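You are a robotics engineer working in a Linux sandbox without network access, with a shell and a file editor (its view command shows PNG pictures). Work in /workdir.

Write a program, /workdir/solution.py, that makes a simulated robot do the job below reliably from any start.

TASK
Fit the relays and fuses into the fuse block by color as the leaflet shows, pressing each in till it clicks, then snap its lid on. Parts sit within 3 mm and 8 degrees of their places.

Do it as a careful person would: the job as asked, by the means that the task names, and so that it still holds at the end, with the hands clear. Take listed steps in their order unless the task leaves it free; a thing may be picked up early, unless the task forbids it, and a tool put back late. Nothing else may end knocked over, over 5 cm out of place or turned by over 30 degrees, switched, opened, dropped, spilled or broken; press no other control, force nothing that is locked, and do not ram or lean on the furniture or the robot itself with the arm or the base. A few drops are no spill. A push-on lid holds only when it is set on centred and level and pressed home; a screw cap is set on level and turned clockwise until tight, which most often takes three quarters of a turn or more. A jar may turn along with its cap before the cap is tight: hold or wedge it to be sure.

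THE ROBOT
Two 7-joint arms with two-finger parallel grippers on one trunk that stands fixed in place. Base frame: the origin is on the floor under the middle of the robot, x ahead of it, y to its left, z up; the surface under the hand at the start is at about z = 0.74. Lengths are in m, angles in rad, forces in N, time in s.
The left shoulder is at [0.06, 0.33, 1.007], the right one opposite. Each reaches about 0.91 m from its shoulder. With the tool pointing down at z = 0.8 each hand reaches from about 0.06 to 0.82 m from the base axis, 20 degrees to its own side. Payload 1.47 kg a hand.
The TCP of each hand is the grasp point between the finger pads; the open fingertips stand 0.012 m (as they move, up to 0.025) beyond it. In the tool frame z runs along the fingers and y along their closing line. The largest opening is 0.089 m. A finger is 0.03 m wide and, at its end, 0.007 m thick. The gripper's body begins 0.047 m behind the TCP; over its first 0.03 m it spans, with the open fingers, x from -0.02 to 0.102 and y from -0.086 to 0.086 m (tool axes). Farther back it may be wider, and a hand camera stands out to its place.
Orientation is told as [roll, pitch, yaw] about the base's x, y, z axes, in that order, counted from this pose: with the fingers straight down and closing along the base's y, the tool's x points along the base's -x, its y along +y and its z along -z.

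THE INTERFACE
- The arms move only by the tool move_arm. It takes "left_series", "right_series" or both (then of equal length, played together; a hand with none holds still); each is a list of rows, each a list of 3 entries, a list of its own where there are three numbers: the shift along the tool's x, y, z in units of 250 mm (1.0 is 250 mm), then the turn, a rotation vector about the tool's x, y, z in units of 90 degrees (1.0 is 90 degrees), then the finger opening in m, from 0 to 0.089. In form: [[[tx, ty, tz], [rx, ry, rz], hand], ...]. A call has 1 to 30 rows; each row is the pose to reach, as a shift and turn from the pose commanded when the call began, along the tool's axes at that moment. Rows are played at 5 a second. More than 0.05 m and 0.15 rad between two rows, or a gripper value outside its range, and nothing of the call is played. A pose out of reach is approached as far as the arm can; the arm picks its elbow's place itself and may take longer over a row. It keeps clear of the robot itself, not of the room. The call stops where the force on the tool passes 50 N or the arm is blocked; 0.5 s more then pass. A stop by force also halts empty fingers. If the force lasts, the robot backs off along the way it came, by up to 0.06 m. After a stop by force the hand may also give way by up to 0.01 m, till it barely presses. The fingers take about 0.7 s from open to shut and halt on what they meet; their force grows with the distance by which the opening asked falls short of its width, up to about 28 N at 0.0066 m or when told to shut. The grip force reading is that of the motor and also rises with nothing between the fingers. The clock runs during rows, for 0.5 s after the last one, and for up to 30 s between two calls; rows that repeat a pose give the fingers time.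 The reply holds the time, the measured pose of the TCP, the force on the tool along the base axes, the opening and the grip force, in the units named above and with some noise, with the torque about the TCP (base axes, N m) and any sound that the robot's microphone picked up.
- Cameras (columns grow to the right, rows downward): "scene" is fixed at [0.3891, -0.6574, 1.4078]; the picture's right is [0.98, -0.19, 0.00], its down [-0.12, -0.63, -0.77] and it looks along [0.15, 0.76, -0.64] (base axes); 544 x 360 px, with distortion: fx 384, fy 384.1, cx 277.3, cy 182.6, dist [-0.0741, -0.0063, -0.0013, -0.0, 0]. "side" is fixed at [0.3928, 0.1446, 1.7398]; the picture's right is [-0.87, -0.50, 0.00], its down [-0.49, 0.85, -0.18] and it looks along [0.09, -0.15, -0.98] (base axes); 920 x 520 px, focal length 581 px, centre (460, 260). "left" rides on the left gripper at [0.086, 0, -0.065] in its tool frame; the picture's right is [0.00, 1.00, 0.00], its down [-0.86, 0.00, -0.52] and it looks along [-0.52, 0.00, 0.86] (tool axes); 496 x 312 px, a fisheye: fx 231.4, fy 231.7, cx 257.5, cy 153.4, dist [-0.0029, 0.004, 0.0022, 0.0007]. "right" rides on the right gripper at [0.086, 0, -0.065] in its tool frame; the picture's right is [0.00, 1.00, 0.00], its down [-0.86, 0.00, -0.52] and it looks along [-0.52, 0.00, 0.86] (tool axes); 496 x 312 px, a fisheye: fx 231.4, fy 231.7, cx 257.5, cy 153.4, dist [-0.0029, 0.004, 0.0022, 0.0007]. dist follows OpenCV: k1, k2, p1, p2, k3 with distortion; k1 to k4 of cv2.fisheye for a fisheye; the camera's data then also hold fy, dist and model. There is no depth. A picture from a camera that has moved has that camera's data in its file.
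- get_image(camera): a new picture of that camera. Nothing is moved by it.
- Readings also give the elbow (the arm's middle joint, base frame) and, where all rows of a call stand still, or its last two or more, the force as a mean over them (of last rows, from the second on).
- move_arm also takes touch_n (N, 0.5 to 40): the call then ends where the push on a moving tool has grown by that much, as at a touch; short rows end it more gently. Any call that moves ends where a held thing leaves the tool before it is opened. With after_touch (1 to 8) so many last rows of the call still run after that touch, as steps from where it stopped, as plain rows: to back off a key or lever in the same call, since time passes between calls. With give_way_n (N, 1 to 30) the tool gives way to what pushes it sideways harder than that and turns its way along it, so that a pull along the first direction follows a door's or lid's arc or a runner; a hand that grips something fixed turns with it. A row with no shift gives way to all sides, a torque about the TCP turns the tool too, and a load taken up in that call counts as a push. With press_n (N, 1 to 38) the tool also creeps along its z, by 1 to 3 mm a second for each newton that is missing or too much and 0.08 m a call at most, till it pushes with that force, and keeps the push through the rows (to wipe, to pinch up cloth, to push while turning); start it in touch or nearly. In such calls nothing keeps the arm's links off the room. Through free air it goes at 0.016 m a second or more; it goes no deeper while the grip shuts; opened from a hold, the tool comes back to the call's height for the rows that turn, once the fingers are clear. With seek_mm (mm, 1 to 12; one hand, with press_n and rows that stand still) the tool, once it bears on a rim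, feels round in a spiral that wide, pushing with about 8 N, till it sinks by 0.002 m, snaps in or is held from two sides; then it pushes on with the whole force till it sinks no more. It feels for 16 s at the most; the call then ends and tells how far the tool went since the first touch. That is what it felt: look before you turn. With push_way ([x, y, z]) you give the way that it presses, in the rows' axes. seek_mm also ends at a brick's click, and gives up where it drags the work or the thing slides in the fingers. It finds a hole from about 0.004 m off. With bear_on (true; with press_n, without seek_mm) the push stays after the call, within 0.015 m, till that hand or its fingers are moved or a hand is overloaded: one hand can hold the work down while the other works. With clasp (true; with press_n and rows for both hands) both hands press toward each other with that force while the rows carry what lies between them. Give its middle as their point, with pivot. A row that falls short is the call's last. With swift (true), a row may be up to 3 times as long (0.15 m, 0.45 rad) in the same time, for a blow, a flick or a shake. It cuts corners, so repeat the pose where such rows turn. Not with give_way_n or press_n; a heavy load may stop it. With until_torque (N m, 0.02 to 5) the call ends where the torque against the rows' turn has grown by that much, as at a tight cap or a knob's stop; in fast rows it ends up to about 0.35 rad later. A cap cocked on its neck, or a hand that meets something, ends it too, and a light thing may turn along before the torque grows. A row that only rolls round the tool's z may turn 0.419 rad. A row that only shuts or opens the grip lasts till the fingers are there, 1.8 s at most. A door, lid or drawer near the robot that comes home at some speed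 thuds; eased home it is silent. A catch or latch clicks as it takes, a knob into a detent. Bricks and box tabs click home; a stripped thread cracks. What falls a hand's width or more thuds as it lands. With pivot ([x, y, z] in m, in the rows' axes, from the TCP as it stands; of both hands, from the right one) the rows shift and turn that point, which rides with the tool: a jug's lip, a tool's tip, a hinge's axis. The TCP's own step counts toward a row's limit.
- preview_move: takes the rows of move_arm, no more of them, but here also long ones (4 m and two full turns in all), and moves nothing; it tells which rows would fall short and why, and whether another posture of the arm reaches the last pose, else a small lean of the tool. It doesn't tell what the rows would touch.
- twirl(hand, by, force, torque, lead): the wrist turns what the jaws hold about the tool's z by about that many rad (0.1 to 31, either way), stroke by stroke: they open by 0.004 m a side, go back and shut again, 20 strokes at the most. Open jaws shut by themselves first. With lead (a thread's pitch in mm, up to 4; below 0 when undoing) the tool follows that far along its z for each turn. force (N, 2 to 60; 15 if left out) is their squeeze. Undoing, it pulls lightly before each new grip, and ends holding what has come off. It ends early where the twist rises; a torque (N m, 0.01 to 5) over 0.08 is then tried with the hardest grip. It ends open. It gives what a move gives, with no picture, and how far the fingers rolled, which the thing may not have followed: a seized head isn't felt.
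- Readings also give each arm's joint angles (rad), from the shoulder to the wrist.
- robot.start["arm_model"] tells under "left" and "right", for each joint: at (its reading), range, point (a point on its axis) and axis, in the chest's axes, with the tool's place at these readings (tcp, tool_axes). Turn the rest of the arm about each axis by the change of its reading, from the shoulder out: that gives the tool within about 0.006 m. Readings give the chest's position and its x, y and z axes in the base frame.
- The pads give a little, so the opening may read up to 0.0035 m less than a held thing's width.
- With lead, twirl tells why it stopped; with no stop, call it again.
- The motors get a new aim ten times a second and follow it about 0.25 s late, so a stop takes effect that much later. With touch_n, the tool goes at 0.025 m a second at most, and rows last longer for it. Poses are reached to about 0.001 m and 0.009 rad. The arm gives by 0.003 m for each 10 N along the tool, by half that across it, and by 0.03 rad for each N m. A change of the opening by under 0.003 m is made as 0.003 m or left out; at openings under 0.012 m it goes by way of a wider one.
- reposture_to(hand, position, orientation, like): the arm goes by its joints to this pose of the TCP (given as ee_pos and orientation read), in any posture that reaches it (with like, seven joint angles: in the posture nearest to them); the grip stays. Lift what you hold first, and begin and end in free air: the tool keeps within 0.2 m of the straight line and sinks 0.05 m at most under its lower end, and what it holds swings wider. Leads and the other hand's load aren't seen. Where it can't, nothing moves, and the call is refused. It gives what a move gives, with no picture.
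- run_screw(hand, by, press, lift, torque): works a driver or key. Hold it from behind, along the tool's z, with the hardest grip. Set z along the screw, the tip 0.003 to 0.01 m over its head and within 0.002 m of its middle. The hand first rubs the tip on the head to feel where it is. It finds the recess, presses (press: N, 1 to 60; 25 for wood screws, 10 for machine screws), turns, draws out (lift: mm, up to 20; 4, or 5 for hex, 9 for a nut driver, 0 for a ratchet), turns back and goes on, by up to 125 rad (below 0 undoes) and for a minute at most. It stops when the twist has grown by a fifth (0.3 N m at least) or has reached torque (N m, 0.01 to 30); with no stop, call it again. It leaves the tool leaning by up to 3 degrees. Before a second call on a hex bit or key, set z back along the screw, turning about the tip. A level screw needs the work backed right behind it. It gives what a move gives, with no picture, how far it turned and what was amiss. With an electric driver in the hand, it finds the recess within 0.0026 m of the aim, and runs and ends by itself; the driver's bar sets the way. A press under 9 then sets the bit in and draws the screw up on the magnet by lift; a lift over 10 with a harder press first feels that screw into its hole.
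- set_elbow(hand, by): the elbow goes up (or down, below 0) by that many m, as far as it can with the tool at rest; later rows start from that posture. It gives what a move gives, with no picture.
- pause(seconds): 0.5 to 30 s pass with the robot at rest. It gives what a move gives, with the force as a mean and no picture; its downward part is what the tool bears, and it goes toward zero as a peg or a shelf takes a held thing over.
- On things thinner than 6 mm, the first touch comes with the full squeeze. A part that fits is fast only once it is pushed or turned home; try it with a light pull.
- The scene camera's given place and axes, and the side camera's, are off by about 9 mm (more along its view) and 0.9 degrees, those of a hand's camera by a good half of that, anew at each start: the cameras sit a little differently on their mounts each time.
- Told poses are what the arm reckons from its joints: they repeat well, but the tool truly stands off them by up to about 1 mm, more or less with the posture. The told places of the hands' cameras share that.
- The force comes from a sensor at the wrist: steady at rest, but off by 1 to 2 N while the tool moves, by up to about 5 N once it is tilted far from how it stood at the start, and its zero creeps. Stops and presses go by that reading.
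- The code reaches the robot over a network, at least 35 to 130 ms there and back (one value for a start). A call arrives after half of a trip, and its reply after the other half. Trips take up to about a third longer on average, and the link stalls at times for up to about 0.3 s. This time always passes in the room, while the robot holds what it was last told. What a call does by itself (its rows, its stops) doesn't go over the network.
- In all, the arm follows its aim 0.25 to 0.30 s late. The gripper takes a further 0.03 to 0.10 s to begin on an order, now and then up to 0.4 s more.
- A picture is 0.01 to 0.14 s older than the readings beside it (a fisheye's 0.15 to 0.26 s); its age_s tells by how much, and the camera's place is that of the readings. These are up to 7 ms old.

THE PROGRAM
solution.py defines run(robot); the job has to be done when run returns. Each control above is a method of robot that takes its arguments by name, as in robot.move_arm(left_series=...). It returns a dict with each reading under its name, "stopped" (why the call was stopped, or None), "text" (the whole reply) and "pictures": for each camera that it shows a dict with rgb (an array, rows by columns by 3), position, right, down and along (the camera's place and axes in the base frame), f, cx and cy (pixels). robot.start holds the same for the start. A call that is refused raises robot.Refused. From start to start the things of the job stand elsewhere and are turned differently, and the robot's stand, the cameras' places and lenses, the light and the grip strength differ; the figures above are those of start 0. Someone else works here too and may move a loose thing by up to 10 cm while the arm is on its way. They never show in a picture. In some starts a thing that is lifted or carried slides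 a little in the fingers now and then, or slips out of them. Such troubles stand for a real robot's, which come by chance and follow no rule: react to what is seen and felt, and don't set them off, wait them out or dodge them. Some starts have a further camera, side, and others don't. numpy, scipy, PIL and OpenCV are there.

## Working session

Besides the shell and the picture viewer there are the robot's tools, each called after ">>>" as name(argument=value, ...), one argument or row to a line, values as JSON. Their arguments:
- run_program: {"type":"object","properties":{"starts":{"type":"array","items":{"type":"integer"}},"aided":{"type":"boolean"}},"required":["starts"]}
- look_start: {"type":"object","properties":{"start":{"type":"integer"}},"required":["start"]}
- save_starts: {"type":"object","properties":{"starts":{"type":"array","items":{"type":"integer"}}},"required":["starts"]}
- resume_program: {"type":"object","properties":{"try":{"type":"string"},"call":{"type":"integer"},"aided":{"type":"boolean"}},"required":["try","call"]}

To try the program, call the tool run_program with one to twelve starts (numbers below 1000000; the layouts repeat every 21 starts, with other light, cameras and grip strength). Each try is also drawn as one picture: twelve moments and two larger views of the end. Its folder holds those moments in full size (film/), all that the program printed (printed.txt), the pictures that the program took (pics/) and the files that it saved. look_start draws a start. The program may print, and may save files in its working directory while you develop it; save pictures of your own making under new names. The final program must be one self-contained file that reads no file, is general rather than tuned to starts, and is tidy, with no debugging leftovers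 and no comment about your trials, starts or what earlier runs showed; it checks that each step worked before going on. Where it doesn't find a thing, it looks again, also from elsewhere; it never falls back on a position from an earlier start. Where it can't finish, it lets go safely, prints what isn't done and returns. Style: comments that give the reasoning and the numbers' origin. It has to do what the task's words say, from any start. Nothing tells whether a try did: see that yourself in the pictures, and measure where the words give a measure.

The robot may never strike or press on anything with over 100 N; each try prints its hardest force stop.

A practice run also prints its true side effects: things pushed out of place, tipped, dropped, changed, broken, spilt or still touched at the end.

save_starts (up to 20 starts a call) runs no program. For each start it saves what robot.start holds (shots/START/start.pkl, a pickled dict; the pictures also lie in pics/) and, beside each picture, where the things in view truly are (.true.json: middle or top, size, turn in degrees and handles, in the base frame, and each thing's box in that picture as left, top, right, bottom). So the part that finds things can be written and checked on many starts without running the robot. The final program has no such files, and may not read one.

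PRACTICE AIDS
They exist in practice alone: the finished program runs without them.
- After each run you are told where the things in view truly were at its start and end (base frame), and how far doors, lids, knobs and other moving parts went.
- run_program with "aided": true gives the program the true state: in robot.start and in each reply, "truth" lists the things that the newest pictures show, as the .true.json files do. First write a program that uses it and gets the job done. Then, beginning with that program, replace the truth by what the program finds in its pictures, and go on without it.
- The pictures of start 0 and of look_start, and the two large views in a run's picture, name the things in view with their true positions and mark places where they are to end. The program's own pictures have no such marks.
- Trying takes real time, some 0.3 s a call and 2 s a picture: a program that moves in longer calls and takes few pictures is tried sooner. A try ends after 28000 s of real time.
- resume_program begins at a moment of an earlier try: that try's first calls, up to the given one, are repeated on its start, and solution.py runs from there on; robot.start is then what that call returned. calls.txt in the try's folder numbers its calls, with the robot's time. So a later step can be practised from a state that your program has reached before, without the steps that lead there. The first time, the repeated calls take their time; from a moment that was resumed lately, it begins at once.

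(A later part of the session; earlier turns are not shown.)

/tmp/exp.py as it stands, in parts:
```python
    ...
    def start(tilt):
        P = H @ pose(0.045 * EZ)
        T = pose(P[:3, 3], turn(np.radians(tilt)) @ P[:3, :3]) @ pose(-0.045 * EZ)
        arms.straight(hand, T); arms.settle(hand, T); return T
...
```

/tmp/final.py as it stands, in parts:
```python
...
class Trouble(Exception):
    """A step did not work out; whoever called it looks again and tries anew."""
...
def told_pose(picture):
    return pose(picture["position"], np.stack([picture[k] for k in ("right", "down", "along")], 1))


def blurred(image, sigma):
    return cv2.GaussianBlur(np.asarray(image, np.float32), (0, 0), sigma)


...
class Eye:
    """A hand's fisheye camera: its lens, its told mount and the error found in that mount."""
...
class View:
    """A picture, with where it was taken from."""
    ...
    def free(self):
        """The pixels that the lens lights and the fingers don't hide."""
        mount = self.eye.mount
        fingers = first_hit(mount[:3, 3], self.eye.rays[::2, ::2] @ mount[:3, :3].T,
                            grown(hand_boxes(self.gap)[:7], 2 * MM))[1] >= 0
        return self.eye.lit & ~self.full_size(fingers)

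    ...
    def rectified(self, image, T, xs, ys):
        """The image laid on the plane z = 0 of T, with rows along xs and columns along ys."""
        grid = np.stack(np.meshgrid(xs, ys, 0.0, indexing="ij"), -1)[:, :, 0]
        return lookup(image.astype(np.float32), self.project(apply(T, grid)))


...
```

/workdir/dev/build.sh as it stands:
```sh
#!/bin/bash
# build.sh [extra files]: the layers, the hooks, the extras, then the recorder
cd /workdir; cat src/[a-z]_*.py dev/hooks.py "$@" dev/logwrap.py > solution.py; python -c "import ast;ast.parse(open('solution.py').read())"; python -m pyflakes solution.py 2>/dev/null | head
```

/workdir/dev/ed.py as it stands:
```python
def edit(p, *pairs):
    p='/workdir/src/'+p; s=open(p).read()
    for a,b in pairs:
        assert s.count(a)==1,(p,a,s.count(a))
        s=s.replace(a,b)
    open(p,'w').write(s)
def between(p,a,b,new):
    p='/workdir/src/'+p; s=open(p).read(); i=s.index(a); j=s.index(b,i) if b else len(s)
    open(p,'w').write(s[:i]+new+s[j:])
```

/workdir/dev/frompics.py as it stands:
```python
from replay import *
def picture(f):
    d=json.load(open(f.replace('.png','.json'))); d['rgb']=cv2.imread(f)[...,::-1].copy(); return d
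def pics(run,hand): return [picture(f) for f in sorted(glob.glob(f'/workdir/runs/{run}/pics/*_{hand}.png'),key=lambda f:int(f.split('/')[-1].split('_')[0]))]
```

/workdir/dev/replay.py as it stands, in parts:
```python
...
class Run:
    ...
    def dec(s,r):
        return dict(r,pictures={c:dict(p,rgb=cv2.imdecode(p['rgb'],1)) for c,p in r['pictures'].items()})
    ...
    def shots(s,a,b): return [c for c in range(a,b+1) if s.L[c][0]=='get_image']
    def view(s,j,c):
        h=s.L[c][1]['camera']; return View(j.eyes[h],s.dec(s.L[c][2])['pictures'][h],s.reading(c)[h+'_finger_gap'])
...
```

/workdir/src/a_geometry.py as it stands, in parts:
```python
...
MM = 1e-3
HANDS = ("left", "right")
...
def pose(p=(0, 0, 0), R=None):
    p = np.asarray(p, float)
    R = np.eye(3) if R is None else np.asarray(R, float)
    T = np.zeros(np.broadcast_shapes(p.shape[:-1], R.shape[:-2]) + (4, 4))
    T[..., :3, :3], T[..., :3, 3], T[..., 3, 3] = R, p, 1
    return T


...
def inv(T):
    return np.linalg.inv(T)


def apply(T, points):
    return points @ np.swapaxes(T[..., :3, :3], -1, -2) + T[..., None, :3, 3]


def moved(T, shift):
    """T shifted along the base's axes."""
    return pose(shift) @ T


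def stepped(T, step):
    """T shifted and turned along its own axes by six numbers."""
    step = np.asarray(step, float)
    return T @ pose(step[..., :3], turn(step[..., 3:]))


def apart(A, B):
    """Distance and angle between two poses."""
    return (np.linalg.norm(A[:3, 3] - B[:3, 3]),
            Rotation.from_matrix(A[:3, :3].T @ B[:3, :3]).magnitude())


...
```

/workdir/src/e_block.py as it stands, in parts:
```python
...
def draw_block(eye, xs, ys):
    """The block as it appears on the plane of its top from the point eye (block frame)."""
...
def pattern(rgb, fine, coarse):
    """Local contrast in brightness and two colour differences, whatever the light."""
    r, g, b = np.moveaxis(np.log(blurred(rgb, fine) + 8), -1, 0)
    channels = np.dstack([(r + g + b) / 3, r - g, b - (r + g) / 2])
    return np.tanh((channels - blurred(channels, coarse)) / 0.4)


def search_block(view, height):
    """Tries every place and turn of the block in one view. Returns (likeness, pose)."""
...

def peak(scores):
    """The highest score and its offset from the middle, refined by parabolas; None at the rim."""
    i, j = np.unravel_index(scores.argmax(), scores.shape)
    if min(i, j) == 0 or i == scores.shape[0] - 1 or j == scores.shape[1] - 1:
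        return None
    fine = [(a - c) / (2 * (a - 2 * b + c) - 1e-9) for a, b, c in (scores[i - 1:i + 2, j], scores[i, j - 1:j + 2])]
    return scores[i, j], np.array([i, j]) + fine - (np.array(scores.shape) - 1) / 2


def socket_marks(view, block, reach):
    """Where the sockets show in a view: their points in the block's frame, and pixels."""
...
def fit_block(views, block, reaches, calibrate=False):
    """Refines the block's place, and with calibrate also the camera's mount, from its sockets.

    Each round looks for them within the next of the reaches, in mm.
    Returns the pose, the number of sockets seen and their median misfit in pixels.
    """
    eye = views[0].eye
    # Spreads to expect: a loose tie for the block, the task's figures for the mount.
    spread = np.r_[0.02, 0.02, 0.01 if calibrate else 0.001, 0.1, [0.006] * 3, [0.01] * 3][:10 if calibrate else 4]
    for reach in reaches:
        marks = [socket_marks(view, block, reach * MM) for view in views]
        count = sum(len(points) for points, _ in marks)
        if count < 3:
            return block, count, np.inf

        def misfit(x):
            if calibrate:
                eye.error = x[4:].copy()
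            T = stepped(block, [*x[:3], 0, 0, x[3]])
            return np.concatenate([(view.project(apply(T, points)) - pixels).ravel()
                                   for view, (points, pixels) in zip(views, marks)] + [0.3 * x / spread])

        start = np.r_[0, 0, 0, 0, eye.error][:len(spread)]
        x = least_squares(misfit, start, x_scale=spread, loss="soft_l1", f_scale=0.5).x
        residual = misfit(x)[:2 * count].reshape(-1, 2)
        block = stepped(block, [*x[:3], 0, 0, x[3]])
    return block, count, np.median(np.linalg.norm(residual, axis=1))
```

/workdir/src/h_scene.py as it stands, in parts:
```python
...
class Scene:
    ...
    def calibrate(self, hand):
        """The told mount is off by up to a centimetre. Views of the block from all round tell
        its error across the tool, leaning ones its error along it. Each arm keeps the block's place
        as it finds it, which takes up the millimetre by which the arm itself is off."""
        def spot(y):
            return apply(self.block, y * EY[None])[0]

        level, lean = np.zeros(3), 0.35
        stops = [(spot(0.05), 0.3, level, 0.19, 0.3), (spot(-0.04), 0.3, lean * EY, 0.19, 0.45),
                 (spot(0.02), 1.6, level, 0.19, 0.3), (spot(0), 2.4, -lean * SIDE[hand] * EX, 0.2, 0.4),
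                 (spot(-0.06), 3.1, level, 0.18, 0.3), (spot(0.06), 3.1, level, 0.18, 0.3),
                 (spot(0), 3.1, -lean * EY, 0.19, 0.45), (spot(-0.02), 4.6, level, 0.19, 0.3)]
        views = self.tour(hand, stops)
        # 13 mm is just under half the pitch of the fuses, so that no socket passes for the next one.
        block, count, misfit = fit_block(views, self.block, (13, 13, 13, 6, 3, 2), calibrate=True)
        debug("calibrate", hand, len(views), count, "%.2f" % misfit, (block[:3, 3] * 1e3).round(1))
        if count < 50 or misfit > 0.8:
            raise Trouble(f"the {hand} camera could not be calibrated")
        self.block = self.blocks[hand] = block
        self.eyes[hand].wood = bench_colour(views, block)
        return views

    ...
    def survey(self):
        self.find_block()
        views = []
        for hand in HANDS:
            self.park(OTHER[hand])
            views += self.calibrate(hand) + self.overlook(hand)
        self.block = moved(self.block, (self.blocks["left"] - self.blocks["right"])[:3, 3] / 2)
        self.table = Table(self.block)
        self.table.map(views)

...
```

```bash
cd /workdir/dev; export OMP_NUM_THREADS=1 OPENBLAS_NUM_THREADS=1; python - <<'E'
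from ed import *
edit('e_block.py',
('''def peak(scores):''','''def match_block(view, block):
    """The block shifted, by up to 60 mm, to where its drawing as a whole best matches a view.
    From so far off, a single socket could pass for the next one."""
    step, m = 1.5 * MM, 40
    xs, ys = np.arange(-37 - m, 38 + m) * step, np.arange(-77 - m, 78 + m) * step
    drawn = pattern(draw_block(apply(inv(block), view.pose[None, :3, 3])[0], xs[m:-m], ys[m:-m]), 1.2, 6)
    seen = pattern(view.rectified(view.rgb, block, xs, ys), 1.0, 6)
    seen *= (blurred(view.rectified(view.free(), block, xs, ys), 4) > 0.95)[..., None]
    j, i = cv2.minMaxLoc(cv2.matchTemplate(seen, drawn, cv2.TM_CCOEFF))[3]
    return block @ pose([(i - m) * step, (j - m) * step, 0])


def peak(scores):'''),
('''    Each round looks for them within the next of the reaches, in mm.
''','''    Each round looks for them within the next of the reaches, in mm; a wide round first matches the whole block.
'''),
('''        marks = [socket_marks(view, block, reach * MM) for view in views]''',
 '''        marks = [socket_marks(view, match_block(view, block) if reach > 6 else block, reach * MM) for view in views]'''))
edit('h_scene.py',
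('''        # 13 mm is just under half the pitch of the fuses, so that no socket passes for the next one.
        block, count, misfit = fit_block(views, self.block, (13, 13, 13, 6, 3, 2), calibrate=True)''',
'''        # 12 mm is under half the pitch of the fuses, so that no socket passes for the next one.
        block, count, misfit = fit_block(views, self.block, (12, 12, 8, 6, 3, 2), calibrate=True)'''),
('''The told mount is off by up to a centimetre. Views of the block from all round tell
        its error''','''The told mount may be off by a centimetre or more. Views of the block from all round tell
        its error'''),
('''            raise Trouble(f"the {hand} camera could not''','''            self.eyes[hand].error = np.zeros(6)
            raise Trouble(f"the {hand} camera could not'''),
('''        self.block = moved(self.block, (self.blocks["left"]''','''        if apart(*self.blocks.values())[0] > 6 * MM:    # each arm is true to about 1 mm
            raise Trouble("the two cameras disagree about the block")
        self.block = moved(self.block, (self.blocks["left"]'''))
E
cat > t_calib2.py <<'E'
from frompics import *
from multiprocessing import Pool
cv2.setNumThreads(1)
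def warp(p,err):
    T=stepped(told_pose(p),err); return dict(p,position=T[:3,3],right=T[:3,0],down=T[:3,1],along=T[:3,2])
def job(d):
    name=os.path.basename(d); rng=np.random.default_rng(abs(hash(name))%1000)
    if name.startswith('035'):
        P={h:pics(name,h) for h in HANDS}
        if name.endswith('105'): P['right']=P['right'][:1]
        P={h:p[:9] for h,p in P.items()}
    else:
        R=Run(name); P={h:[R.start['pictures'][h]]+[R.dec(R.L[c][2])['pictures'][h] for c in R.shots(1,100) if R.L[c][1]['camera']==h][:8] for h in HANDS}
    M=pose([.086,0,-.065],np.array([[0,1,0],[-.855,0,-.5187],[-.5187,0,.855]]).T)
    out=name
    for k in range(3):
        err={h:(k>0)*rng.normal(size=6)*[.007,.007,.009,.01,.01,.01] for h in HANDS}
        Q={h:[warp(p,err[h]) for p in P[h]] for h in HANDS}
        eyes={h:Eye(Q[h][0],told_pose(Q[h][0])@inv(M)) for h in HANDS}
        for h in HANDS:
            v=View(eyes[h],Q[h][0],.089); B,c,m=fit_block([v],search_block(v,.77)[1],(6,2))
            if c>=8 and m<1: break
        else: out+=' || noblock'; continue
        out+=' ||'
        for h in HANDS:
            if len(Q[h])<2: continue
            B,c,m=fit_block([View(eyes[h],p,.089) for p in Q[h][1:]],B,(12,12,8,6,3,2),True)
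            out+=' %d %.2f y%.1f z%.1f e%d%s'%(c,m,B[1,3]*1e3,B[2,3]*1e3-770,np.linalg.norm(eyes[h].error[:3])*1e3,' FAIL'*(c<50))
        if k==0 and '105' in name: out+=str(eyes['left'].error)
    return out
if __name__=='__main__':
    for o in Pool(2).imap(job,sorted(glob.glob('/workdir/runs/035_start*'))+[d for d in sorted(glob.glob('/workdir/runs/03[24]_start*')) if os.path.exists(d+'/log.pkl')]): print(o,flush=True)
E
time python t_calib2.py
```

```text
035_start105 || 85 0.19 y30.0 z-0.0 e15[ 0.0075 -0.0005 -0.0136 -0.0062  0.0002 -0.0033] || 83 0.19 y30.0 z-0.0 e26 || 81 0.18 y30.0 z-0.1 e24
035_start106 || 87 0.26 y30.5 z-0.3 e11 92 0.22 y29.6 z0.1 e10 || 87 0.26 y30.5 z-0.3 e11 94 0.22 y29.6 z0.2 e16 || 87 0.26 y30.5 z-0.3 e13 93 0.22 y29.6 z0.2 e12
035_start107 || 84 0.19 y-19.7 z-0.0 e3 94 0.17 y-19.2 z-0.2 e4 || 81 0.18 y-19.7 z-0.0 e7 91 0.18 y-19.2 z-0.2 e5 || 81 0.19 y-19.8 z-0.0 e14 94 0.17 y-19.2 z-0.2 e16
035_start108 || 84 0.27 y-69.7 z-0.2 e10 90 0.23 y-68.6 z1.2 e5 || 79 0.27 y-69.7 z-0.2 e21 93 0.23 y-68.6 z1.2 e7 || 86 0.26 y-69.7 z-0.1 e16 89 0.23 y-68.6 z1.2 e8
035_start109 || 85 0.21 y29.3 z-0.1 e3 91 0.21 y30.5 z0.0 e8 || 82 0.21 y29.3 z-0.1 e15 90 0.20 y30.5 z-0.0 e9 || 87 0.22 y29.3 z-0.0 e12 90 0.20 y30.5 z-0.0 e7
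035_start110 || 82 0.15 y-69.9 z-0.1 e14 94 0.19 y-69.7 z0.1 e9 || 86 0.16 y-69.9 z-0.0 e16 94 0.19 y-69.7 z0.1 e22 || 79 0.16 y-69.9 z-0.2 e30 94 0.19 y-69.7 z0.1 e13
035_start111 || 86 0.20 y-20.0 z-0.3 e5 88 0.26 y-20.3 z0.5 e9 || 88 0.21 y-20.0 z-0.3 e23 91 0.23 y-20.3 z0.5 e8 || 83 0.19 y-20.0 z-0.3 e10 89 0.24 y-20.3 z0.5 e16
035_start112 || 86 0.17 y-119.6 z0.2 e6 92 0.25 y-119.7 z0.1 e7 || 88 0.18 y-119.6 z0.2 e17 89 0.25 y-119.7 z0.1 e10 || noblock
032_start30 || 84 0.20 y-20.2 z-0.0 e2 94 0.19 y-19.0 z-0.4 e5 || 83 0.20 y-20.2 z-0.0 e8 94 0.19 y-19.0 z-0.4 e12 || 82 0.20 y-20.2 z-0.0 e11 94 0.19 y-19.0 z-0.4 e20
032_start45 || 86 0.28 y-69.5 z-0.3 e9 92 0.24 y-69.5 z0.1 e3 || 85 0.29 y-69.5 z-0.3 e14 94 0.23 y-69.5 z0.2 e22 || 87 0.28 y-69.5 z-0.3 e13 92 0.24 y-69.5 z0.2 e25
032_start47 || 85 0.23 y-70.0 z0.2 e8 94 0.17 y-70.4 z0.1 e3 || 85 0.23 y-70.0 z0.2 e19 94 0.17 y-70.4 z0.1 e18 || 89 0.24 y-70.0 z0.2 e21 94 0.17 y-70.4 z0.1 e22
032_start49 || 86 0.22 y-119.9 z-0.1 e16 89 0.20 y-119.5 z0.1 e6 || 84 0.23 y-119.9 z-0.1 e11 88 0.20 y-119.5 z0.0 e14 || 86 0.22 y-119.9 z-0.1 e21 87 0.19 y-119.5 z0.1 e15
032_start52 || 84 0.17 y80.0 z-0.2 e2 89 0.23 y80.5 z-0.3 e5 || 88 0.17 y80.0 z-0.1 e14 87 0.23 y80.5 z-0.3 e17 || 82 0.16 y80.0 z-0.2 e10 92 0.23 y80.5 z-0.3 e9
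032_start53 || 86 0.23 y-20.1 z1.2 e8 90 0.22 y-19.3 z0.9 e5 || 87 0.23 y-20.1 z1.2 e21 93 0.22 y-19.2 z0.9 e15 || noblock
032_start57 || 85 0.19 y-119.8 z-0.6 e4 91 0.21 y-119.6 z-0.3 e11 || 81 0.19 y-119.8 z-0.7 e16 92 0.20 y-119.6 z-0.3 e32 || 83 0.19 y-119.8 z-0.7 e15 90 0.21 y-119.6 z-0.3 e15
034_start30 || 84 0.28 y-20.2 z-0.5 e2 94 0.21 y-19.0 z-0.2 e5 || 85 0.28 y-20.2 z-0.4 e1 94 0.22 y-19.0 z-0.2 e12 || 86 0.28 y-20.2 z-0.4 e9 91 0.22 y-19.0 z-0.2 e7
034_start52 || 84 0.22 y80.0 z-0.5 e2 90 0.17 y80.4 z-0.2 e5 || 82 0.22 y80.0 z-0.6 e18 90 0.17 y80.4 z-0.2 e6 || 82 0.21 y80.0 z-0.6 e13 88 0.18 y80.4 z-0.2 e16
034_start57 || 84 0.18 y-119.8 z-0.2 e4 91 0.22 y-119.7 z-0.1 e11 || 85 0.18 y-119.8 z-0.1 e9 91 0.21 y-119.7 z-0.1 e14 || 84 0.18 y-119.8 z-0.2 e8 91 0.20 y-119.7 z-0.0 e14
034_start58 || 84 0.23 y80.6 z-0.3 e2 92 0.20 y80.4 z0.3 e4 || 83 0.22 y80.6 z-0.4 e8 90 0.20 y80.4 z0.3 e8 || 88 0.24 y80.6 z-0.2 e16 92 0.20 y80.4 z0.2 e14
034_start59 || 85 0.26 y-19.9 z-0.1 e2 92 0.19 y-19.7 z0.0 e6 || 87 0.26 y-19.9 z-0.1 e14 92 0.19 y-19.7 z0.1 e19 || 82 0.26 y-19.9 z-0.2 e7 94 0.19 y-19.7 z0.0 e10
034_start60 || 85 0.20 y80.3 z-0.7 e12 93 0.21 y79.9 z0.5 e12 || 85 0.20 y80.3 z-0.7 e34 92 0.21 y79.9 z0.5 e12 || 85 0.21 y80.3 z-0.6 e11 94 0.20 y79.9 z0.5 e16
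034_start61 || 86 0.19 y30.1 z0.7 e4 89 0.32 y30.5 z0.6 e6 || 90 0.18 y30.1 z0.7 e19 88 0.32 y30.5 z0.6 e25 || 84 0.20 y30.1 z0.6 e12 92 0.32 y30.5 z0.6 e21
034_start62 || 84 0.17 y-19.6 z-0.2 e5 92 0.18 y-19.7 z0.6 e5 || 82 0.17 y-19.6 z-0.2 e22 92 0.18 y-19.7 z0.6 e17 || 84 0.16 y-19.6 z-0.2 e7 94 0.17 y-19.7 z0.6 e5
real	8m3.931s
user	14m55.886s
sys	0m33.033s
```

```bash
cd /workdir; dev/build.sh
```

```text
(no output)
```

>>> run_program(
  starts=[105,113,114,116,117,118,119,120],
  aided=true,
)

```text
start 105: the program ran to its end; ended at 1090 s after 731 calls; force stops 0; side effects: none; picture: runs/037_start105/film.png
truly, at the start (base frame, m): red fuse middle [0.633, 0.235, 0.762], turned 0.0 degrees; yellow fuse middle [0.455, 0.097, 0.744], turned 133.0 degrees; blue fuse middle [0.647, 0.313, 0.744], turned 99.0 degrees; green fuse middle [0.553, 0.235, 0.762], turned 0.0 degrees; brown fuse middle [0.332, 0.065, 0.744], turned 141.0 degrees; orange fuse middle [0.611, 0.163, 0.744], turned 48.0 degrees; white fuse middle [0.728, 0.181, 0.744], turned -176.0 degrees; black relay middle [0.672, -0.282, 0.754], turned -45.0 degrees; grey relay middle [0.577, -0.293, 0.754], turned -8.0 degrees; black relay middle [0.506, -0.249, 0.754], turned -10.0 degrees; purple relay middle [0.735, -0.245, 0.748], turned 6.0 degrees; teal relay middle [0.449, -0.034, 0.748], turned -111.0 degrees; fuse block lid middle [0.7, 0.03, 0.767], turned -90.0 degrees; spacer sleeve middle [0.503, -0.39, 0.751], turned -90.0 degrees; carbon drag washer middle [0.58, -0.393, 0.761], turned -90.0 degrees; knurled handle nut middle [0.658, -0.385, 0.746], turned -90.0 degrees
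truly, at the end (base frame, m): red fuse middle [0.511, 0.114, 0.775], turned 90.0 degrees; yellow fuse middle [0.511, 0.086, 0.776], turned -90.0 degrees; blue fuse middle [0.511, 0.058, 0.775], turned 90.0 degrees; green fuse middle [0.511, 0.03, 0.775], turned 90.0 degrees; brown fuse middle [0.511, 0.002, 0.775], turned -90.0 degrees; orange fuse middle [0.511, -0.026, 0.775], turned 90.0 degrees; white fuse middle [0.511, -0.054, 0.775], turned 90.0 degrees; black relay middle [0.565, 0.02, 0.777], turned -90.0 degrees; grey relay middle [0.565, 0.066, 0.777], turned -90.0 degrees; black relay middle [0.565, 0.112, 0.777], turned -90.0 degrees; purple relay middle [0.565, -0.022, 0.777], turned -90.0 degrees; teal relay middle [0.565, -0.058, 0.777], turned -90.0 degrees; fuse block lid middle [0.54, 0.03, 0.791], turned -90.0 degrees; main gear middle [0.503, -0.465, 0.744], turned -90.0 degrees; spacer sleeve middle [0.503, -0.39, 0.751], turned -90.0 degrees; decoy wing middle [0.466, 0.6, 0.759], turned -180.0 degrees
 731 RESULT [] 1089.7

start 113: the program ran to its end; ended at 1394 s after 879 calls; force stops 0; side effects: none; picture: runs/037_start113/film.png
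truly, at the start (base frame, m): red fuse middle [0.683, 0.085, 0.762], turned 0.0 degrees; yellow fuse middle [0.568, 0.193, 0.744], turned 123.0 degrees; blue fuse middle [0.797, 0.157, 0.744], turned 4.0 degrees; green fuse middle [0.451, 0.044, 0.744], turned -47.0 degrees; brown fuse middle [0.409, 0.144, 0.744], turned 16.0 degrees; orange fuse middle [0.634, 0.161, 0.744], turned 143.0 degrees; white fuse middle [0.732, 0.157, 0.744], turned 152.0 degrees; black relay middle [0.717, -0.263, 0.754], turned 0.0 degrees; grey relay middle [0.59, -0.262, 0.758], turned -102.0 degrees; black relay middle [0.414, -0.139, 0.754], turned 117.0 degrees; purple relay middle [0.783, -0.254, 0.748], turned -20.0 degrees; teal relay middle [0.66, -0.288, 0.748], turned -23.0 degrees; fuse block lid middle [0.738, -0.101, 0.767], turned -91.0 degrees; spacer sleeve middle [0.553, -0.54, 0.751], turned -90.0 degrees; carbon drag washer middle [0.63, -0.543, 0.761], turned -90.0 degrees; decoy wing middle [0.516, 0.45, 0.759], turned -180.0 degrees
truly, at the end (base frame, m): red fuse middle [0.561, -0.036, 0.775], turned 90.0 degrees; yellow fuse middle [0.561, -0.064, 0.775], turned 90.0 degrees; blue fuse middle [0.561, -0.092, 0.775], turned -90.0 degrees; green fuse middle [0.561, -0.12, 0.775], turned 90.0 degrees; brown fuse middle [0.561, -0.148, 0.775], turned 90.0 degrees; orange fuse middle [0.561, -0.176, 0.775], turned 90.0 degrees; white fuse middle [0.561, -0.204, 0.775], turned 90.0 degrees; black relay middle [0.615, -0.13, 0.777], turned 90.0 degrees; grey relay middle [0.615, -0.084, 0.777], turned -90.0 degrees; black relay middle [0.615, -0.038, 0.777], turned -90.0 degrees; purple relay middle [0.615, -0.172, 0.777], turned 90.0 degrees; teal relay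 middle [0.616, -0.208, 0.777], turned 90.0 degrees; fuse block lid middle [0.59, -0.12, 0.791], turned -90.0 degrees; decoy wing middle [0.516, 0.45, 0.759], turned -180.0 degrees; spacer sleeve middle [0.553, -0.54, 0.751], turned -90.0 degrees; main gear middle [0.553, -0.615, 0.744], turned -90.0 degrees
 170 TROUBLE black part the black one is not where it was 
 879 RESULT [] 1394.2

start 114: the program ran to its end; ended at 1410 s after 869 calls; force stops 0; side effects: none; picture: runs/037_start114/film.png
truly, at the start (base frame, m): red fuse middle [0.597, 0.256, 0.744], turned 33.0 degrees; yellow fuse middle [0.372, 0.059, 0.744], turned -145.0 degrees; blue fuse middle [0.731, 0.141, 0.744], turned -117.0 degrees; green fuse middle [0.498, 0.121, 0.744], turned -114.0 degrees; brown fuse middle [0.404, 0.236, 0.744], turned -106.0 degrees; orange fuse middle [0.598, 0.119, 0.744], turned -72.0 degrees; white fuse middle [0.673, 0.185, 0.762], turned 0.0 degrees; black relay middle [0.614, -0.137, 0.754], turned 90.0 degrees; grey relay middle [0.565, -0.164, 0.754], turned -147.0 degrees; black relay middle [0.43, -0.013, 0.754], turned 96.0 degrees; purple relay middle [0.734, -0.17, 0.748], turned -12.0 degrees; teal relay middle [0.66, -0.307, 0.748], turned -24.0 degrees; fuse block lid middle [0.7, -0.02, 0.767], turned -90.0 degrees; spacer sleeve middle [0.503, -0.44, 0.751], turned -90.0 degrees; carbon drag washer middle [0.58, -0.443, 0.761], turned -90.0 degrees
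truly, at the end (base frame, m): red fuse middle [0.511, 0.064, 0.775], turned 90.0 degrees; yellow fuse middle [0.511, 0.036, 0.776], turned 90.0 degrees; blue fuse middle [0.511, 0.008, 0.775], turned 90.0 degrees; green fuse middle [0.511, -0.02, 0.776], turned 90.0 degrees; brown fuse middle [0.511, -0.048, 0.775], turned 90.0 degrees; orange fuse middle [0.511, -0.076, 0.775], turned -90.0 degrees; white fuse middle [0.511, -0.104, 0.775], turned 90.0 degrees; black relay middle [0.565, -0.03, 0.777], turned -90.0 degrees; grey relay middle [0.565, 0.016, 0.777], turned -90.0 degrees; black relay middle [0.565, 0.062, 0.777], turned -90.0 degrees; purple relay middle [0.565, -0.072, 0.777], turned -90.0 degrees; teal relay middle [0.565, -0.108, 0.777], turned -90.0 degrees; fuse block lid middle [0.54, -0.02, 0.791], turned -90.0 degrees; decoy wing middle [0.466, 0.55, 0.759], turned -180.0 degrees; spacer sleeve middle [0.503, -0.44, 0.751], turned -90.0 degrees; main gear middle [0.503, -0.515, 0.744], turned -90.0 degrees
 308 TROUBLE teal part the fingers got no proper hold 
 869 RESULT [] 1409.8

start 116: the program ran to its end; ended at 1533 s after 911 calls; force stops 0; side effects: none; picture: runs/037_start116/film.png
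truly, at the start (base frame, m): red fuse middle [0.683, 0.185, 0.762], turned 0.0 degrees; yellow fuse middle [0.449, 0.09, 0.744], turned -125.0 degrees; blue fuse middle [0.724, 0.122, 0.744], turned 38.0 degrees; green fuse middle [0.603, 0.185, 0.762], turned 0.0 degrees; brown fuse middle [0.464, -0.011, 0.744], turned 29.0 degrees; orange fuse middle [0.623, 0.143, 0.744], turned 175.0 degrees; white fuse middle [0.659, 0.128, 0.744], turned 1.0 degrees; black relay middle [0.695, -0.281, 0.754], turned -58.0 degrees; grey relay middle [0.47, -0.119, 0.754], turned 145.0 degrees; black relay middle [0.421, -0.274, 0.754], turned -144.0 degrees; purple relay middle [0.688, -0.369, 0.748], turned 89.0 degrees; teal relay middle [0.622, -0.32, 0.748], turned -14.0 degrees; fuse block lid middle [0.728, -0.052, 0.767], turned -93.0 degrees; spacer sleeve middle [0.553, -0.44, 0.751], turned -90.0 degrees; carbon drag washer middle [0.63, -0.443, 0.761], turned -90.0 degrees; decoy wing middle [0.516, 0.55, 0.759], turned -180.0 degrees
truly, at the end (base frame, m): red fuse middle [0.561, 0.064, 0.775], turned 90.0 degrees; yellow fuse middle [0.561, 0.036, 0.776], turned 90.0 degrees; blue fuse middle [0.561, 0.008, 0.776], turned 90.0 degrees; green fuse middle [0.561, -0.02, 0.775], turned 90.0 degrees; brown fuse middle [0.561, -0.048, 0.775], turned -90.0 degrees; orange fuse middle [0.561, -0.076, 0.776], turned 90.0 degrees; white fuse middle [0.561, -0.104, 0.775], turned 90.0 degrees; black relay middle [0.615, 0.062, 0.777], turned -90.0 degrees; grey relay middle [0.615, 0.016, 0.777], turned -90.0 degrees; purple relay middle [0.615, -0.072, 0.777], turned -90.0 degrees; teal relay middle [0.615, -0.108, 0.777], turned -90.0 degrees; fuse block lid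 middle [0.59, -0.02, 0.791], turned -90.0 degrees; decoy wing middle [0.516, 0.55, 0.759], turned -180.0 degrees; spacer sleeve middle [0.553, -0.44, 0.751], turned -90.0 degrees; main gear middle [0.553, -0.515, 0.744], turned -90.0 degrees; carbon drag washer middle [0.63, -0.443, 0.761], turned -90.0 degrees
 297 TROUBLE teal part the fingers got no proper hold 
 613 TROUBLE white part it slipped out of the left hand 
 718 TROUBLE orange part the fingers got no proper hold 
 911 RESULT [] 1533.0

start 117: the program ran to its end; ended at 1866 s after 1188 calls; force stops 0; side effects: none; picture: runs/037_start117/film.png
truly, at the start (base frame, m): red fuse middle [0.7, 0.073, 0.744], turned 69.0 degrees; yellow fuse middle [0.531, 0.22, 0.744], turned -120.0 degrees; blue fuse middle [0.83, 0.184, 0.744], turned 141.0 degrees; green fuse middle [0.603, 0.135, 0.762], turned 0.0 degrees; brown fuse middle [0.43, 0.064, 0.744], turned 60.0 degrees; orange fuse middle [0.639, 0.068, 0.744], turned 90.0 degrees; white fuse middle [0.737, 0.207, 0.744], turned 127.0 degrees; black relay middle [0.603, -0.364, 0.754], turned 70.0 degrees; grey relay middle [0.431, -0.183, 0.754], turned -111.0 degrees; black relay middle [0.373, -0.197, 0.754], turned -4.0 degrees; purple relay middle [0.8, -0.247, 0.748], turned 60.0 degrees; teal relay middle [0.65, -0.209, 0.748], turned -175.0 degrees; fuse block lid middle [0.75, -0.081, 0.767], turned -89.0 degrees; decoy wing middle [0.516, 0.5, 0.759], turned -180.0 degrees; spacer sleeve middle [0.553, -0.49, 0.751], turned -90.0 degrees
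truly, at the end (base frame, m): red fuse middle [0.561, 0.014, 0.775], turned 90.0 degrees; yellow fuse middle [0.561, -0.014, 0.775], turned 90.0 degrees; blue fuse middle [0.9, 0.181, 0.744], turned 145.0 degrees; green fuse middle [0.561, -0.07, 0.775], turned 90.0 degrees; brown fuse middle [0.561, -0.098, 0.775], turned 90.0 degrees; orange fuse middle [0.561, -0.126, 0.775], turned 90.0 degrees; white fuse middle [0.561, -0.154, 0.775], turned 90.0 degrees; black relay middle [0.615, -0.08, 0.777], turned -90.0 degrees; grey relay middle [0.615, -0.033, 0.777], turned -90.0 degrees; black relay middle [0.615, 0.012, 0.777], turned -90.0 degrees; purple relay middle [0.615, -0.122, 0.777], turned 90.0 degrees; teal relay middle [0.615, -0.158, 0.777], turned -90.0 degrees; fuse block lid middle [0.75, -0.081, 0.767], turned -89.0 degrees; decoy wing middle [0.516, 0.5, 0.759], turned -180.0 degrees; spacer sleeve middle [0.553, -0.49, 0.751], turned -90.0 degrees; main gear middle [0.553, -0.565, 0.744], turned -90.0 degrees
 300 TROUBLE teal part it slipped out of the left hand 
 480 TROUBLE blue part the fingers got no proper hold 
 544 TROUBLE blue part it is nowhere to be seen 
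1187 TROUBLE blue part it is nowhere to be seen 
1188 RESULT ['the blue part is not fitted', 'the lid is not on'] 1865.9

start 118: the program ran to its end; ended at 1443 s after 901 calls; force stops 0; side effects: none; picture: runs/037_start118/film.png
truly, at the start (base frame, m): red fuse middle [0.683, 0.235, 0.762], turned 0.0 degrees; yellow fuse middle [0.563, 0.235, 0.762], turned 0.0 degrees; blue fuse middle [0.744, 0.302, 0.744], turned 177.0 degrees; green fuse middle [0.47, 0.059, 0.744], turned 127.0 degrees; brown fuse middle [0.433, 0.137, 0.744], turned 106.0 degrees; orange fuse middle [0.648, 0.184, 0.744], turned -138.0 degrees; white fuse middle [0.688, 0.183, 0.744], turned 174.0 degrees; black relay middle [0.74, -0.265, 0.754], turned -74.0 degrees; grey relay middle [0.607, -0.269, 0.754], turned 0.0 degrees; black relay middle [0.509, -0.052, 0.754], turned -105.0 degrees; purple relay middle [0.796, -0.203, 0.748], turned 80.0 degrees; teal relay middle [0.649, -0.115, 0.748], turned -179.0 degrees; fuse block lid middle [0.75, 0.03, 0.767], turned -90.0 degrees; spacer sleeve middle [0.553, -0.39, 0.751], turned -90.0 degrees; carbon drag washer middle [0.63, -0.393, 0.761], turned -90.0 degrees; main gear middle [0.553, -0.465, 0.744], turned -90.0 degrees
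truly, at the end (base frame, m): red fuse middle [0.561, 0.114, 0.775], turned 90.0 degrees; yellow fuse middle [0.561, 0.086, 0.775], turned 90.0 degrees; blue fuse middle [0.561, 0.058, 0.775], turned -90.0 degrees; green fuse middle [0.561, 0.03, 0.776], turned -90.0 degrees; brown fuse middle [0.561, 0.002, 0.775], turned 90.0 degrees; orange fuse middle [0.561, -0.026, 0.775], turned -90.0 degrees; white fuse middle [0.561, -0.054, 0.775], turned -90.0 degrees; black relay middle [0.615, 0.112, 0.777], turned -90.0 degrees; grey relay middle [0.615, 0.066, 0.777], turned -90.0 degrees; black relay middle [0.615, 0.02, 0.777], turned 90.0 degrees; purple relay middle [0.615, -0.022, 0.777], turned 90.0 degrees; teal relay middle [0.615, -0.058, 0.777], turned 90.0 degrees; fuse block lid middle [0.59, 0.03, 0.791], turned -90.0 degrees; spacer sleeve middle [0.553, -0.39, 0.751], turned -90.0 degrees; main gear middle [0.553, -0.465, 0.744], turned -90.0 degrees; decoy wing middle [0.516, 0.6, 0.759], turned -180.0 degrees
 297 TROUBLE teal part the right hand was stopped on its way: stopped in row 4 (right hand): the held thing le
 529 TROUBLE blue part it slipped out of the left hand 
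 901 RESULT [] 1442.9

start 119: the program ran to its end; ended at 1515 s after 955 calls; force stops 0; side effects: none; picture: runs/037_start119/film.png
truly, at the start (base frame, m): red fuse middle [0.724, 0.354, 0.744], turned 93.0 degrees; yellow fuse middle [0.481, 0.223, 0.744], turned -88.0 degrees; blue fuse middle [0.79, 0.322, 0.744], turned -66.0 degrees; green fuse middle [0.589, 0.222, 0.749], turned 112.0 degrees; brown fuse middle [0.421, 0.282, 0.744], turned 54.0 degrees; orange fuse middle [0.582, 0.344, 0.744], turned -112.0 degrees; white fuse middle [0.729, 0.241, 0.744], turned 139.0 degrees; black relay middle [0.701, -0.125, 0.764], turned 0.0 degrees; grey relay middle [0.577, -0.08, 0.754], turned -120.0 degrees; black relay middle [0.459, -0.087, 0.754], turned 172.0 degrees; purple relay middle [0.758, -0.08, 0.748], turned 124.0 degrees; teal relay middle [0.65, -0.058, 0.748], turned 55.0 degrees; fuse block lid middle [0.747, 0.082, 0.767], turned -88.0 degrees; spacer sleeve middle [0.553, -0.34, 0.751], turned -90.0 degrees; carbon drag washer middle [0.63, -0.343, 0.761], turned -90.0 degrees; main gear middle [0.553, -0.415, 0.744], turned -90.0 degrees
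truly, at the end (base frame, m): red fuse middle [0.561, 0.164, 0.775], turned 90.0 degrees; yellow fuse middle [0.561, 0.136, 0.775], turned 90.0 degrees; blue fuse middle [0.561, 0.108, 0.775], turned -90.0 degrees; green fuse middle [0.561, 0.08, 0.775], turned -90.0 degrees; brown fuse middle [0.561, 0.052, 0.775], turned 90.0 degrees; orange fuse middle [0.561, 0.024, 0.776], turned 90.0 degrees; white fuse middle [0.561, -0.004, 0.775], turned -90.0 degrees; black relay middle [0.615, 0.162, 0.777], turned 90.0 degrees; grey relay middle [0.615, 0.116, 0.777], turned -90.0 degrees; black relay middle [0.615, 0.07, 0.777], turned 90.0 degrees; purple relay middle [0.615, 0.028, 0.777], turned -90.0 degrees; teal relay middle [0.615, -0.008, 0.777], turned 90.0 degrees; fuse block lid middle [0.59, 0.08, 0.791], turned -90.0 degrees; main gear middle [0.553, -0.415, 0.744], turned -90.0 degrees; spacer sleeve middle [0.553, -0.34, 0.751], turned -90.0 degrees; decoy wing middle [0.516, 0.65, 0.759], turned 180.0 degrees
 173 TROUBLE black part it slipped out of the right hand 
 592 TROUBLE yellow part it slipped out of the left hand 
 615 TROUBLE yellow part it slipped out of the left hand 
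 955 RESULT [] 1514.9

start 120: the program ran to its end; ended at 1464 s after 930 calls; force stops 0; side effects: none; picture: runs/037_start120/film.png
truly, at the start (base frame, m): red fuse middle [0.749, 0.027, 0.744], turned 96.0 degrees; yellow fuse middle [0.502, 0.041, 0.744], turned -67.0 degrees; blue fuse middle [0.801, 0.107, 0.744], turned -130.0 degrees; green fuse middle [0.603, 0.085, 0.762], turned 0.0 degrees; brown fuse middle [0.461, -0.151, 0.744], turned 151.0 degrees; orange fuse middle [0.678, 0.023, 0.744], turned -41.0 degrees; white fuse middle [0.73, 0.148, 0.744], turned 143.0 degrees; black relay middle [0.62, -0.463, 0.754], turned 141.0 degrees; grey relay middle [0.49, -0.247, 0.754], turned 97.0 degrees; black relay middle [0.414, -0.364, 0.754], turned -138.0 degrees; purple relay middle [0.745, -0.426, 0.748], turned -64.0 degrees; teal relay middle [0.595, -0.408, 0.748], turned -174.0 degrees; fuse block lid middle [0.761, -0.149, 0.767], turned 89.0 degrees; decoy wing middle [0.516, 0.45, 0.759], turned -180.0 degrees
truly, at the end (base frame, m): red fuse middle [0.561, -0.036, 0.776], turned 90.0 degrees; yellow fuse middle [0.561, -0.064, 0.775], turned 89.0 degrees; blue fuse middle [0.561, -0.092, 0.775], turned -90.0 degrees; green fuse middle [0.561, -0.12, 0.775], turned 90.0 degrees; brown fuse middle [0.561, -0.148, 0.775], turned -90.0 degrees; orange fuse middle [0.561, -0.176, 0.775], turned 90.0 degrees; white fuse middle [0.561, -0.204, 0.775], turned 90.0 degrees; black relay middle [0.615, -0.13, 0.777], turned 90.0 degrees; grey relay middle [0.615, -0.084, 0.777], turned -90.0 degrees; black relay middle [0.615, -0.038, 0.777], turned -90.0 degrees; purple relay middle [0.615, -0.172, 0.777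], turned 90.0 degrees; teal relay middle [0.615, -0.208, 0.777], turned 90.0 degrees; fuse block lid middle [0.59, -0.12, 0.791], turned 90.0 degrees; decoy wing middle [0.516, 0.45, 0.759], turned -180.0 degrees; spacer sleeve middle [0.553, -0.54, 0.751], turned -90.0 degrees; main gear middle [0.553, -0.615, 0.744], turned -90.0 degrees
 309 TROUBLE teal part the fingers got no proper hold 
 881 TROUBLE lid it is not where it was 
 930 RESULT [] 1464.3
```

```bash
cd /workdir && ls src dev runs | head -120 && wc -l src/*.py && cat dev/final.sh dev/build.sh
```

```text
dev:
ba.py
base.py
build.sh
calls.py
cam.py
collect.py
colours.pkl
data.py
ed.py
exp.py
final.sh
final_035.py
frompics.py
he0.pkl
hooks.py
lib.py
logwrap.py
meas.py
meas2.py
meas3.py
montage.py
pics.py
replay.py
resume.py
t1.py
t_calib.py
t_calib2.py
t_cast.py
t_close.py
t_map.py
t_search.py
t_slide.py
t_tumble.py
v_measure.py

runs:
003_start0
004_start0
005_start0
006_start0
007_start0
008_start0
009_start0
010_start0
011_start14
011_start7
012_start7
013_start0
014_start1
014_start14
014_start7
015_start13
015_start16
015_start17
015_start18
015_start19
015_start2
015_start20
015_start4
015_start5
015_start6
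015_start8
015_start9
016_start0
016_start3
017_start3
018_start3
019_start0
020_start1
020_start18
020_start3
020_start7
021_start3
022_start3
023_start3
024_start3
025_start21
025_start23
025_start25
025_start27
025_start29
025_start30
025_start34
025_start35
031_start30
031_start43
031_start45
031_start47
031_start49
031_start52
031_start53
031_start54
032_start30
032_start43
032_start45
032_start47
032_start49
032_start52
032_start53
032_start57
033_start47
034_start30
034_start52
034_start57
034_start58
034_start59
034_start60
034_start61
034_start62
035_start105
035_start106
035_start107
035_start108
035_start109
035_start110
035_start111
035_start112
037_start105
037_start113
   140 src/a_geometry.py
    86 src/b_things.py
   222 src/c_arms.py
    84 src/d_cameras.py
   147 src/e_block.py
   209 src/f_fitting.py
   439 src/g_search.py
   189 src/h_scene.py
   199 src/i_grasps.py
   331 src/j_handling.py
   277 src/k_job.py
  2323 total
#!/bin/bash
cd /workdir; cat src/[a-z]_*.py | grep -v '^\s*debug(' > ${1:-solution.py}
python - ${1:-solution.py} <<'P'
import ast,sys,re,collections
s=open(sys.argv[1]).read(); t=ast.parse(s)
words=collections.Counter(re.findall(r'\w+',re.sub(r'""".*?"""|#[^\n]*','',s,flags=re.S)))
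names=set()
for n in ast.walk(t):
    if isinstance(n,(ast.FunctionDef,ast.ClassDef)): names.add(n.name)
    if isinstance(n,ast.Name) and isinstance(n.ctx,ast.Store): names.add(n.id)
    if isinstance(n,ast.Attribute) and isinstance(n.ctx,ast.Store): names.add(n.attr)
    if isinstance(n,ast.alias): names.add(n.asname or n.name)
print('once:',[n for n in names if words[n]<2])
for f in ast.walk(t):
    if isinstance(f,ast.FunctionDef):
        st={n.id for n in ast.walk(f) if isinstance(n,ast.Name) and isinstance(n.ctx,ast.Store)}|{a.arg for a in f.args.args}
        ld={n.id for n in ast.walk(f) if isinstance(n,ast.Name) and isinstance(n.ctx,ast.Load)}
        if st-ld-{'_','self'}: print('unused in',f.name,st-ld-{'_','self'})
for i,l in enumerate(s.splitlines(),1):
    if len(l)>120 or 'debug' in l or 'truth' in l: print(i,len(l),l[:60])
print(len(s.splitlines()),'lines')
P
#!/bin/bash
# build.sh [extra files]: the layers, the hooks, the extras, then the recorder
cd /workdir; cat src/[a-z]_*.py dev/hooks.py "$@" dev/logwrap.py > solution.py; python -c "import ast;ast.parse(open('solution.py').read())"; python -m pyflakes solution.py 2>/dev/null | head
```

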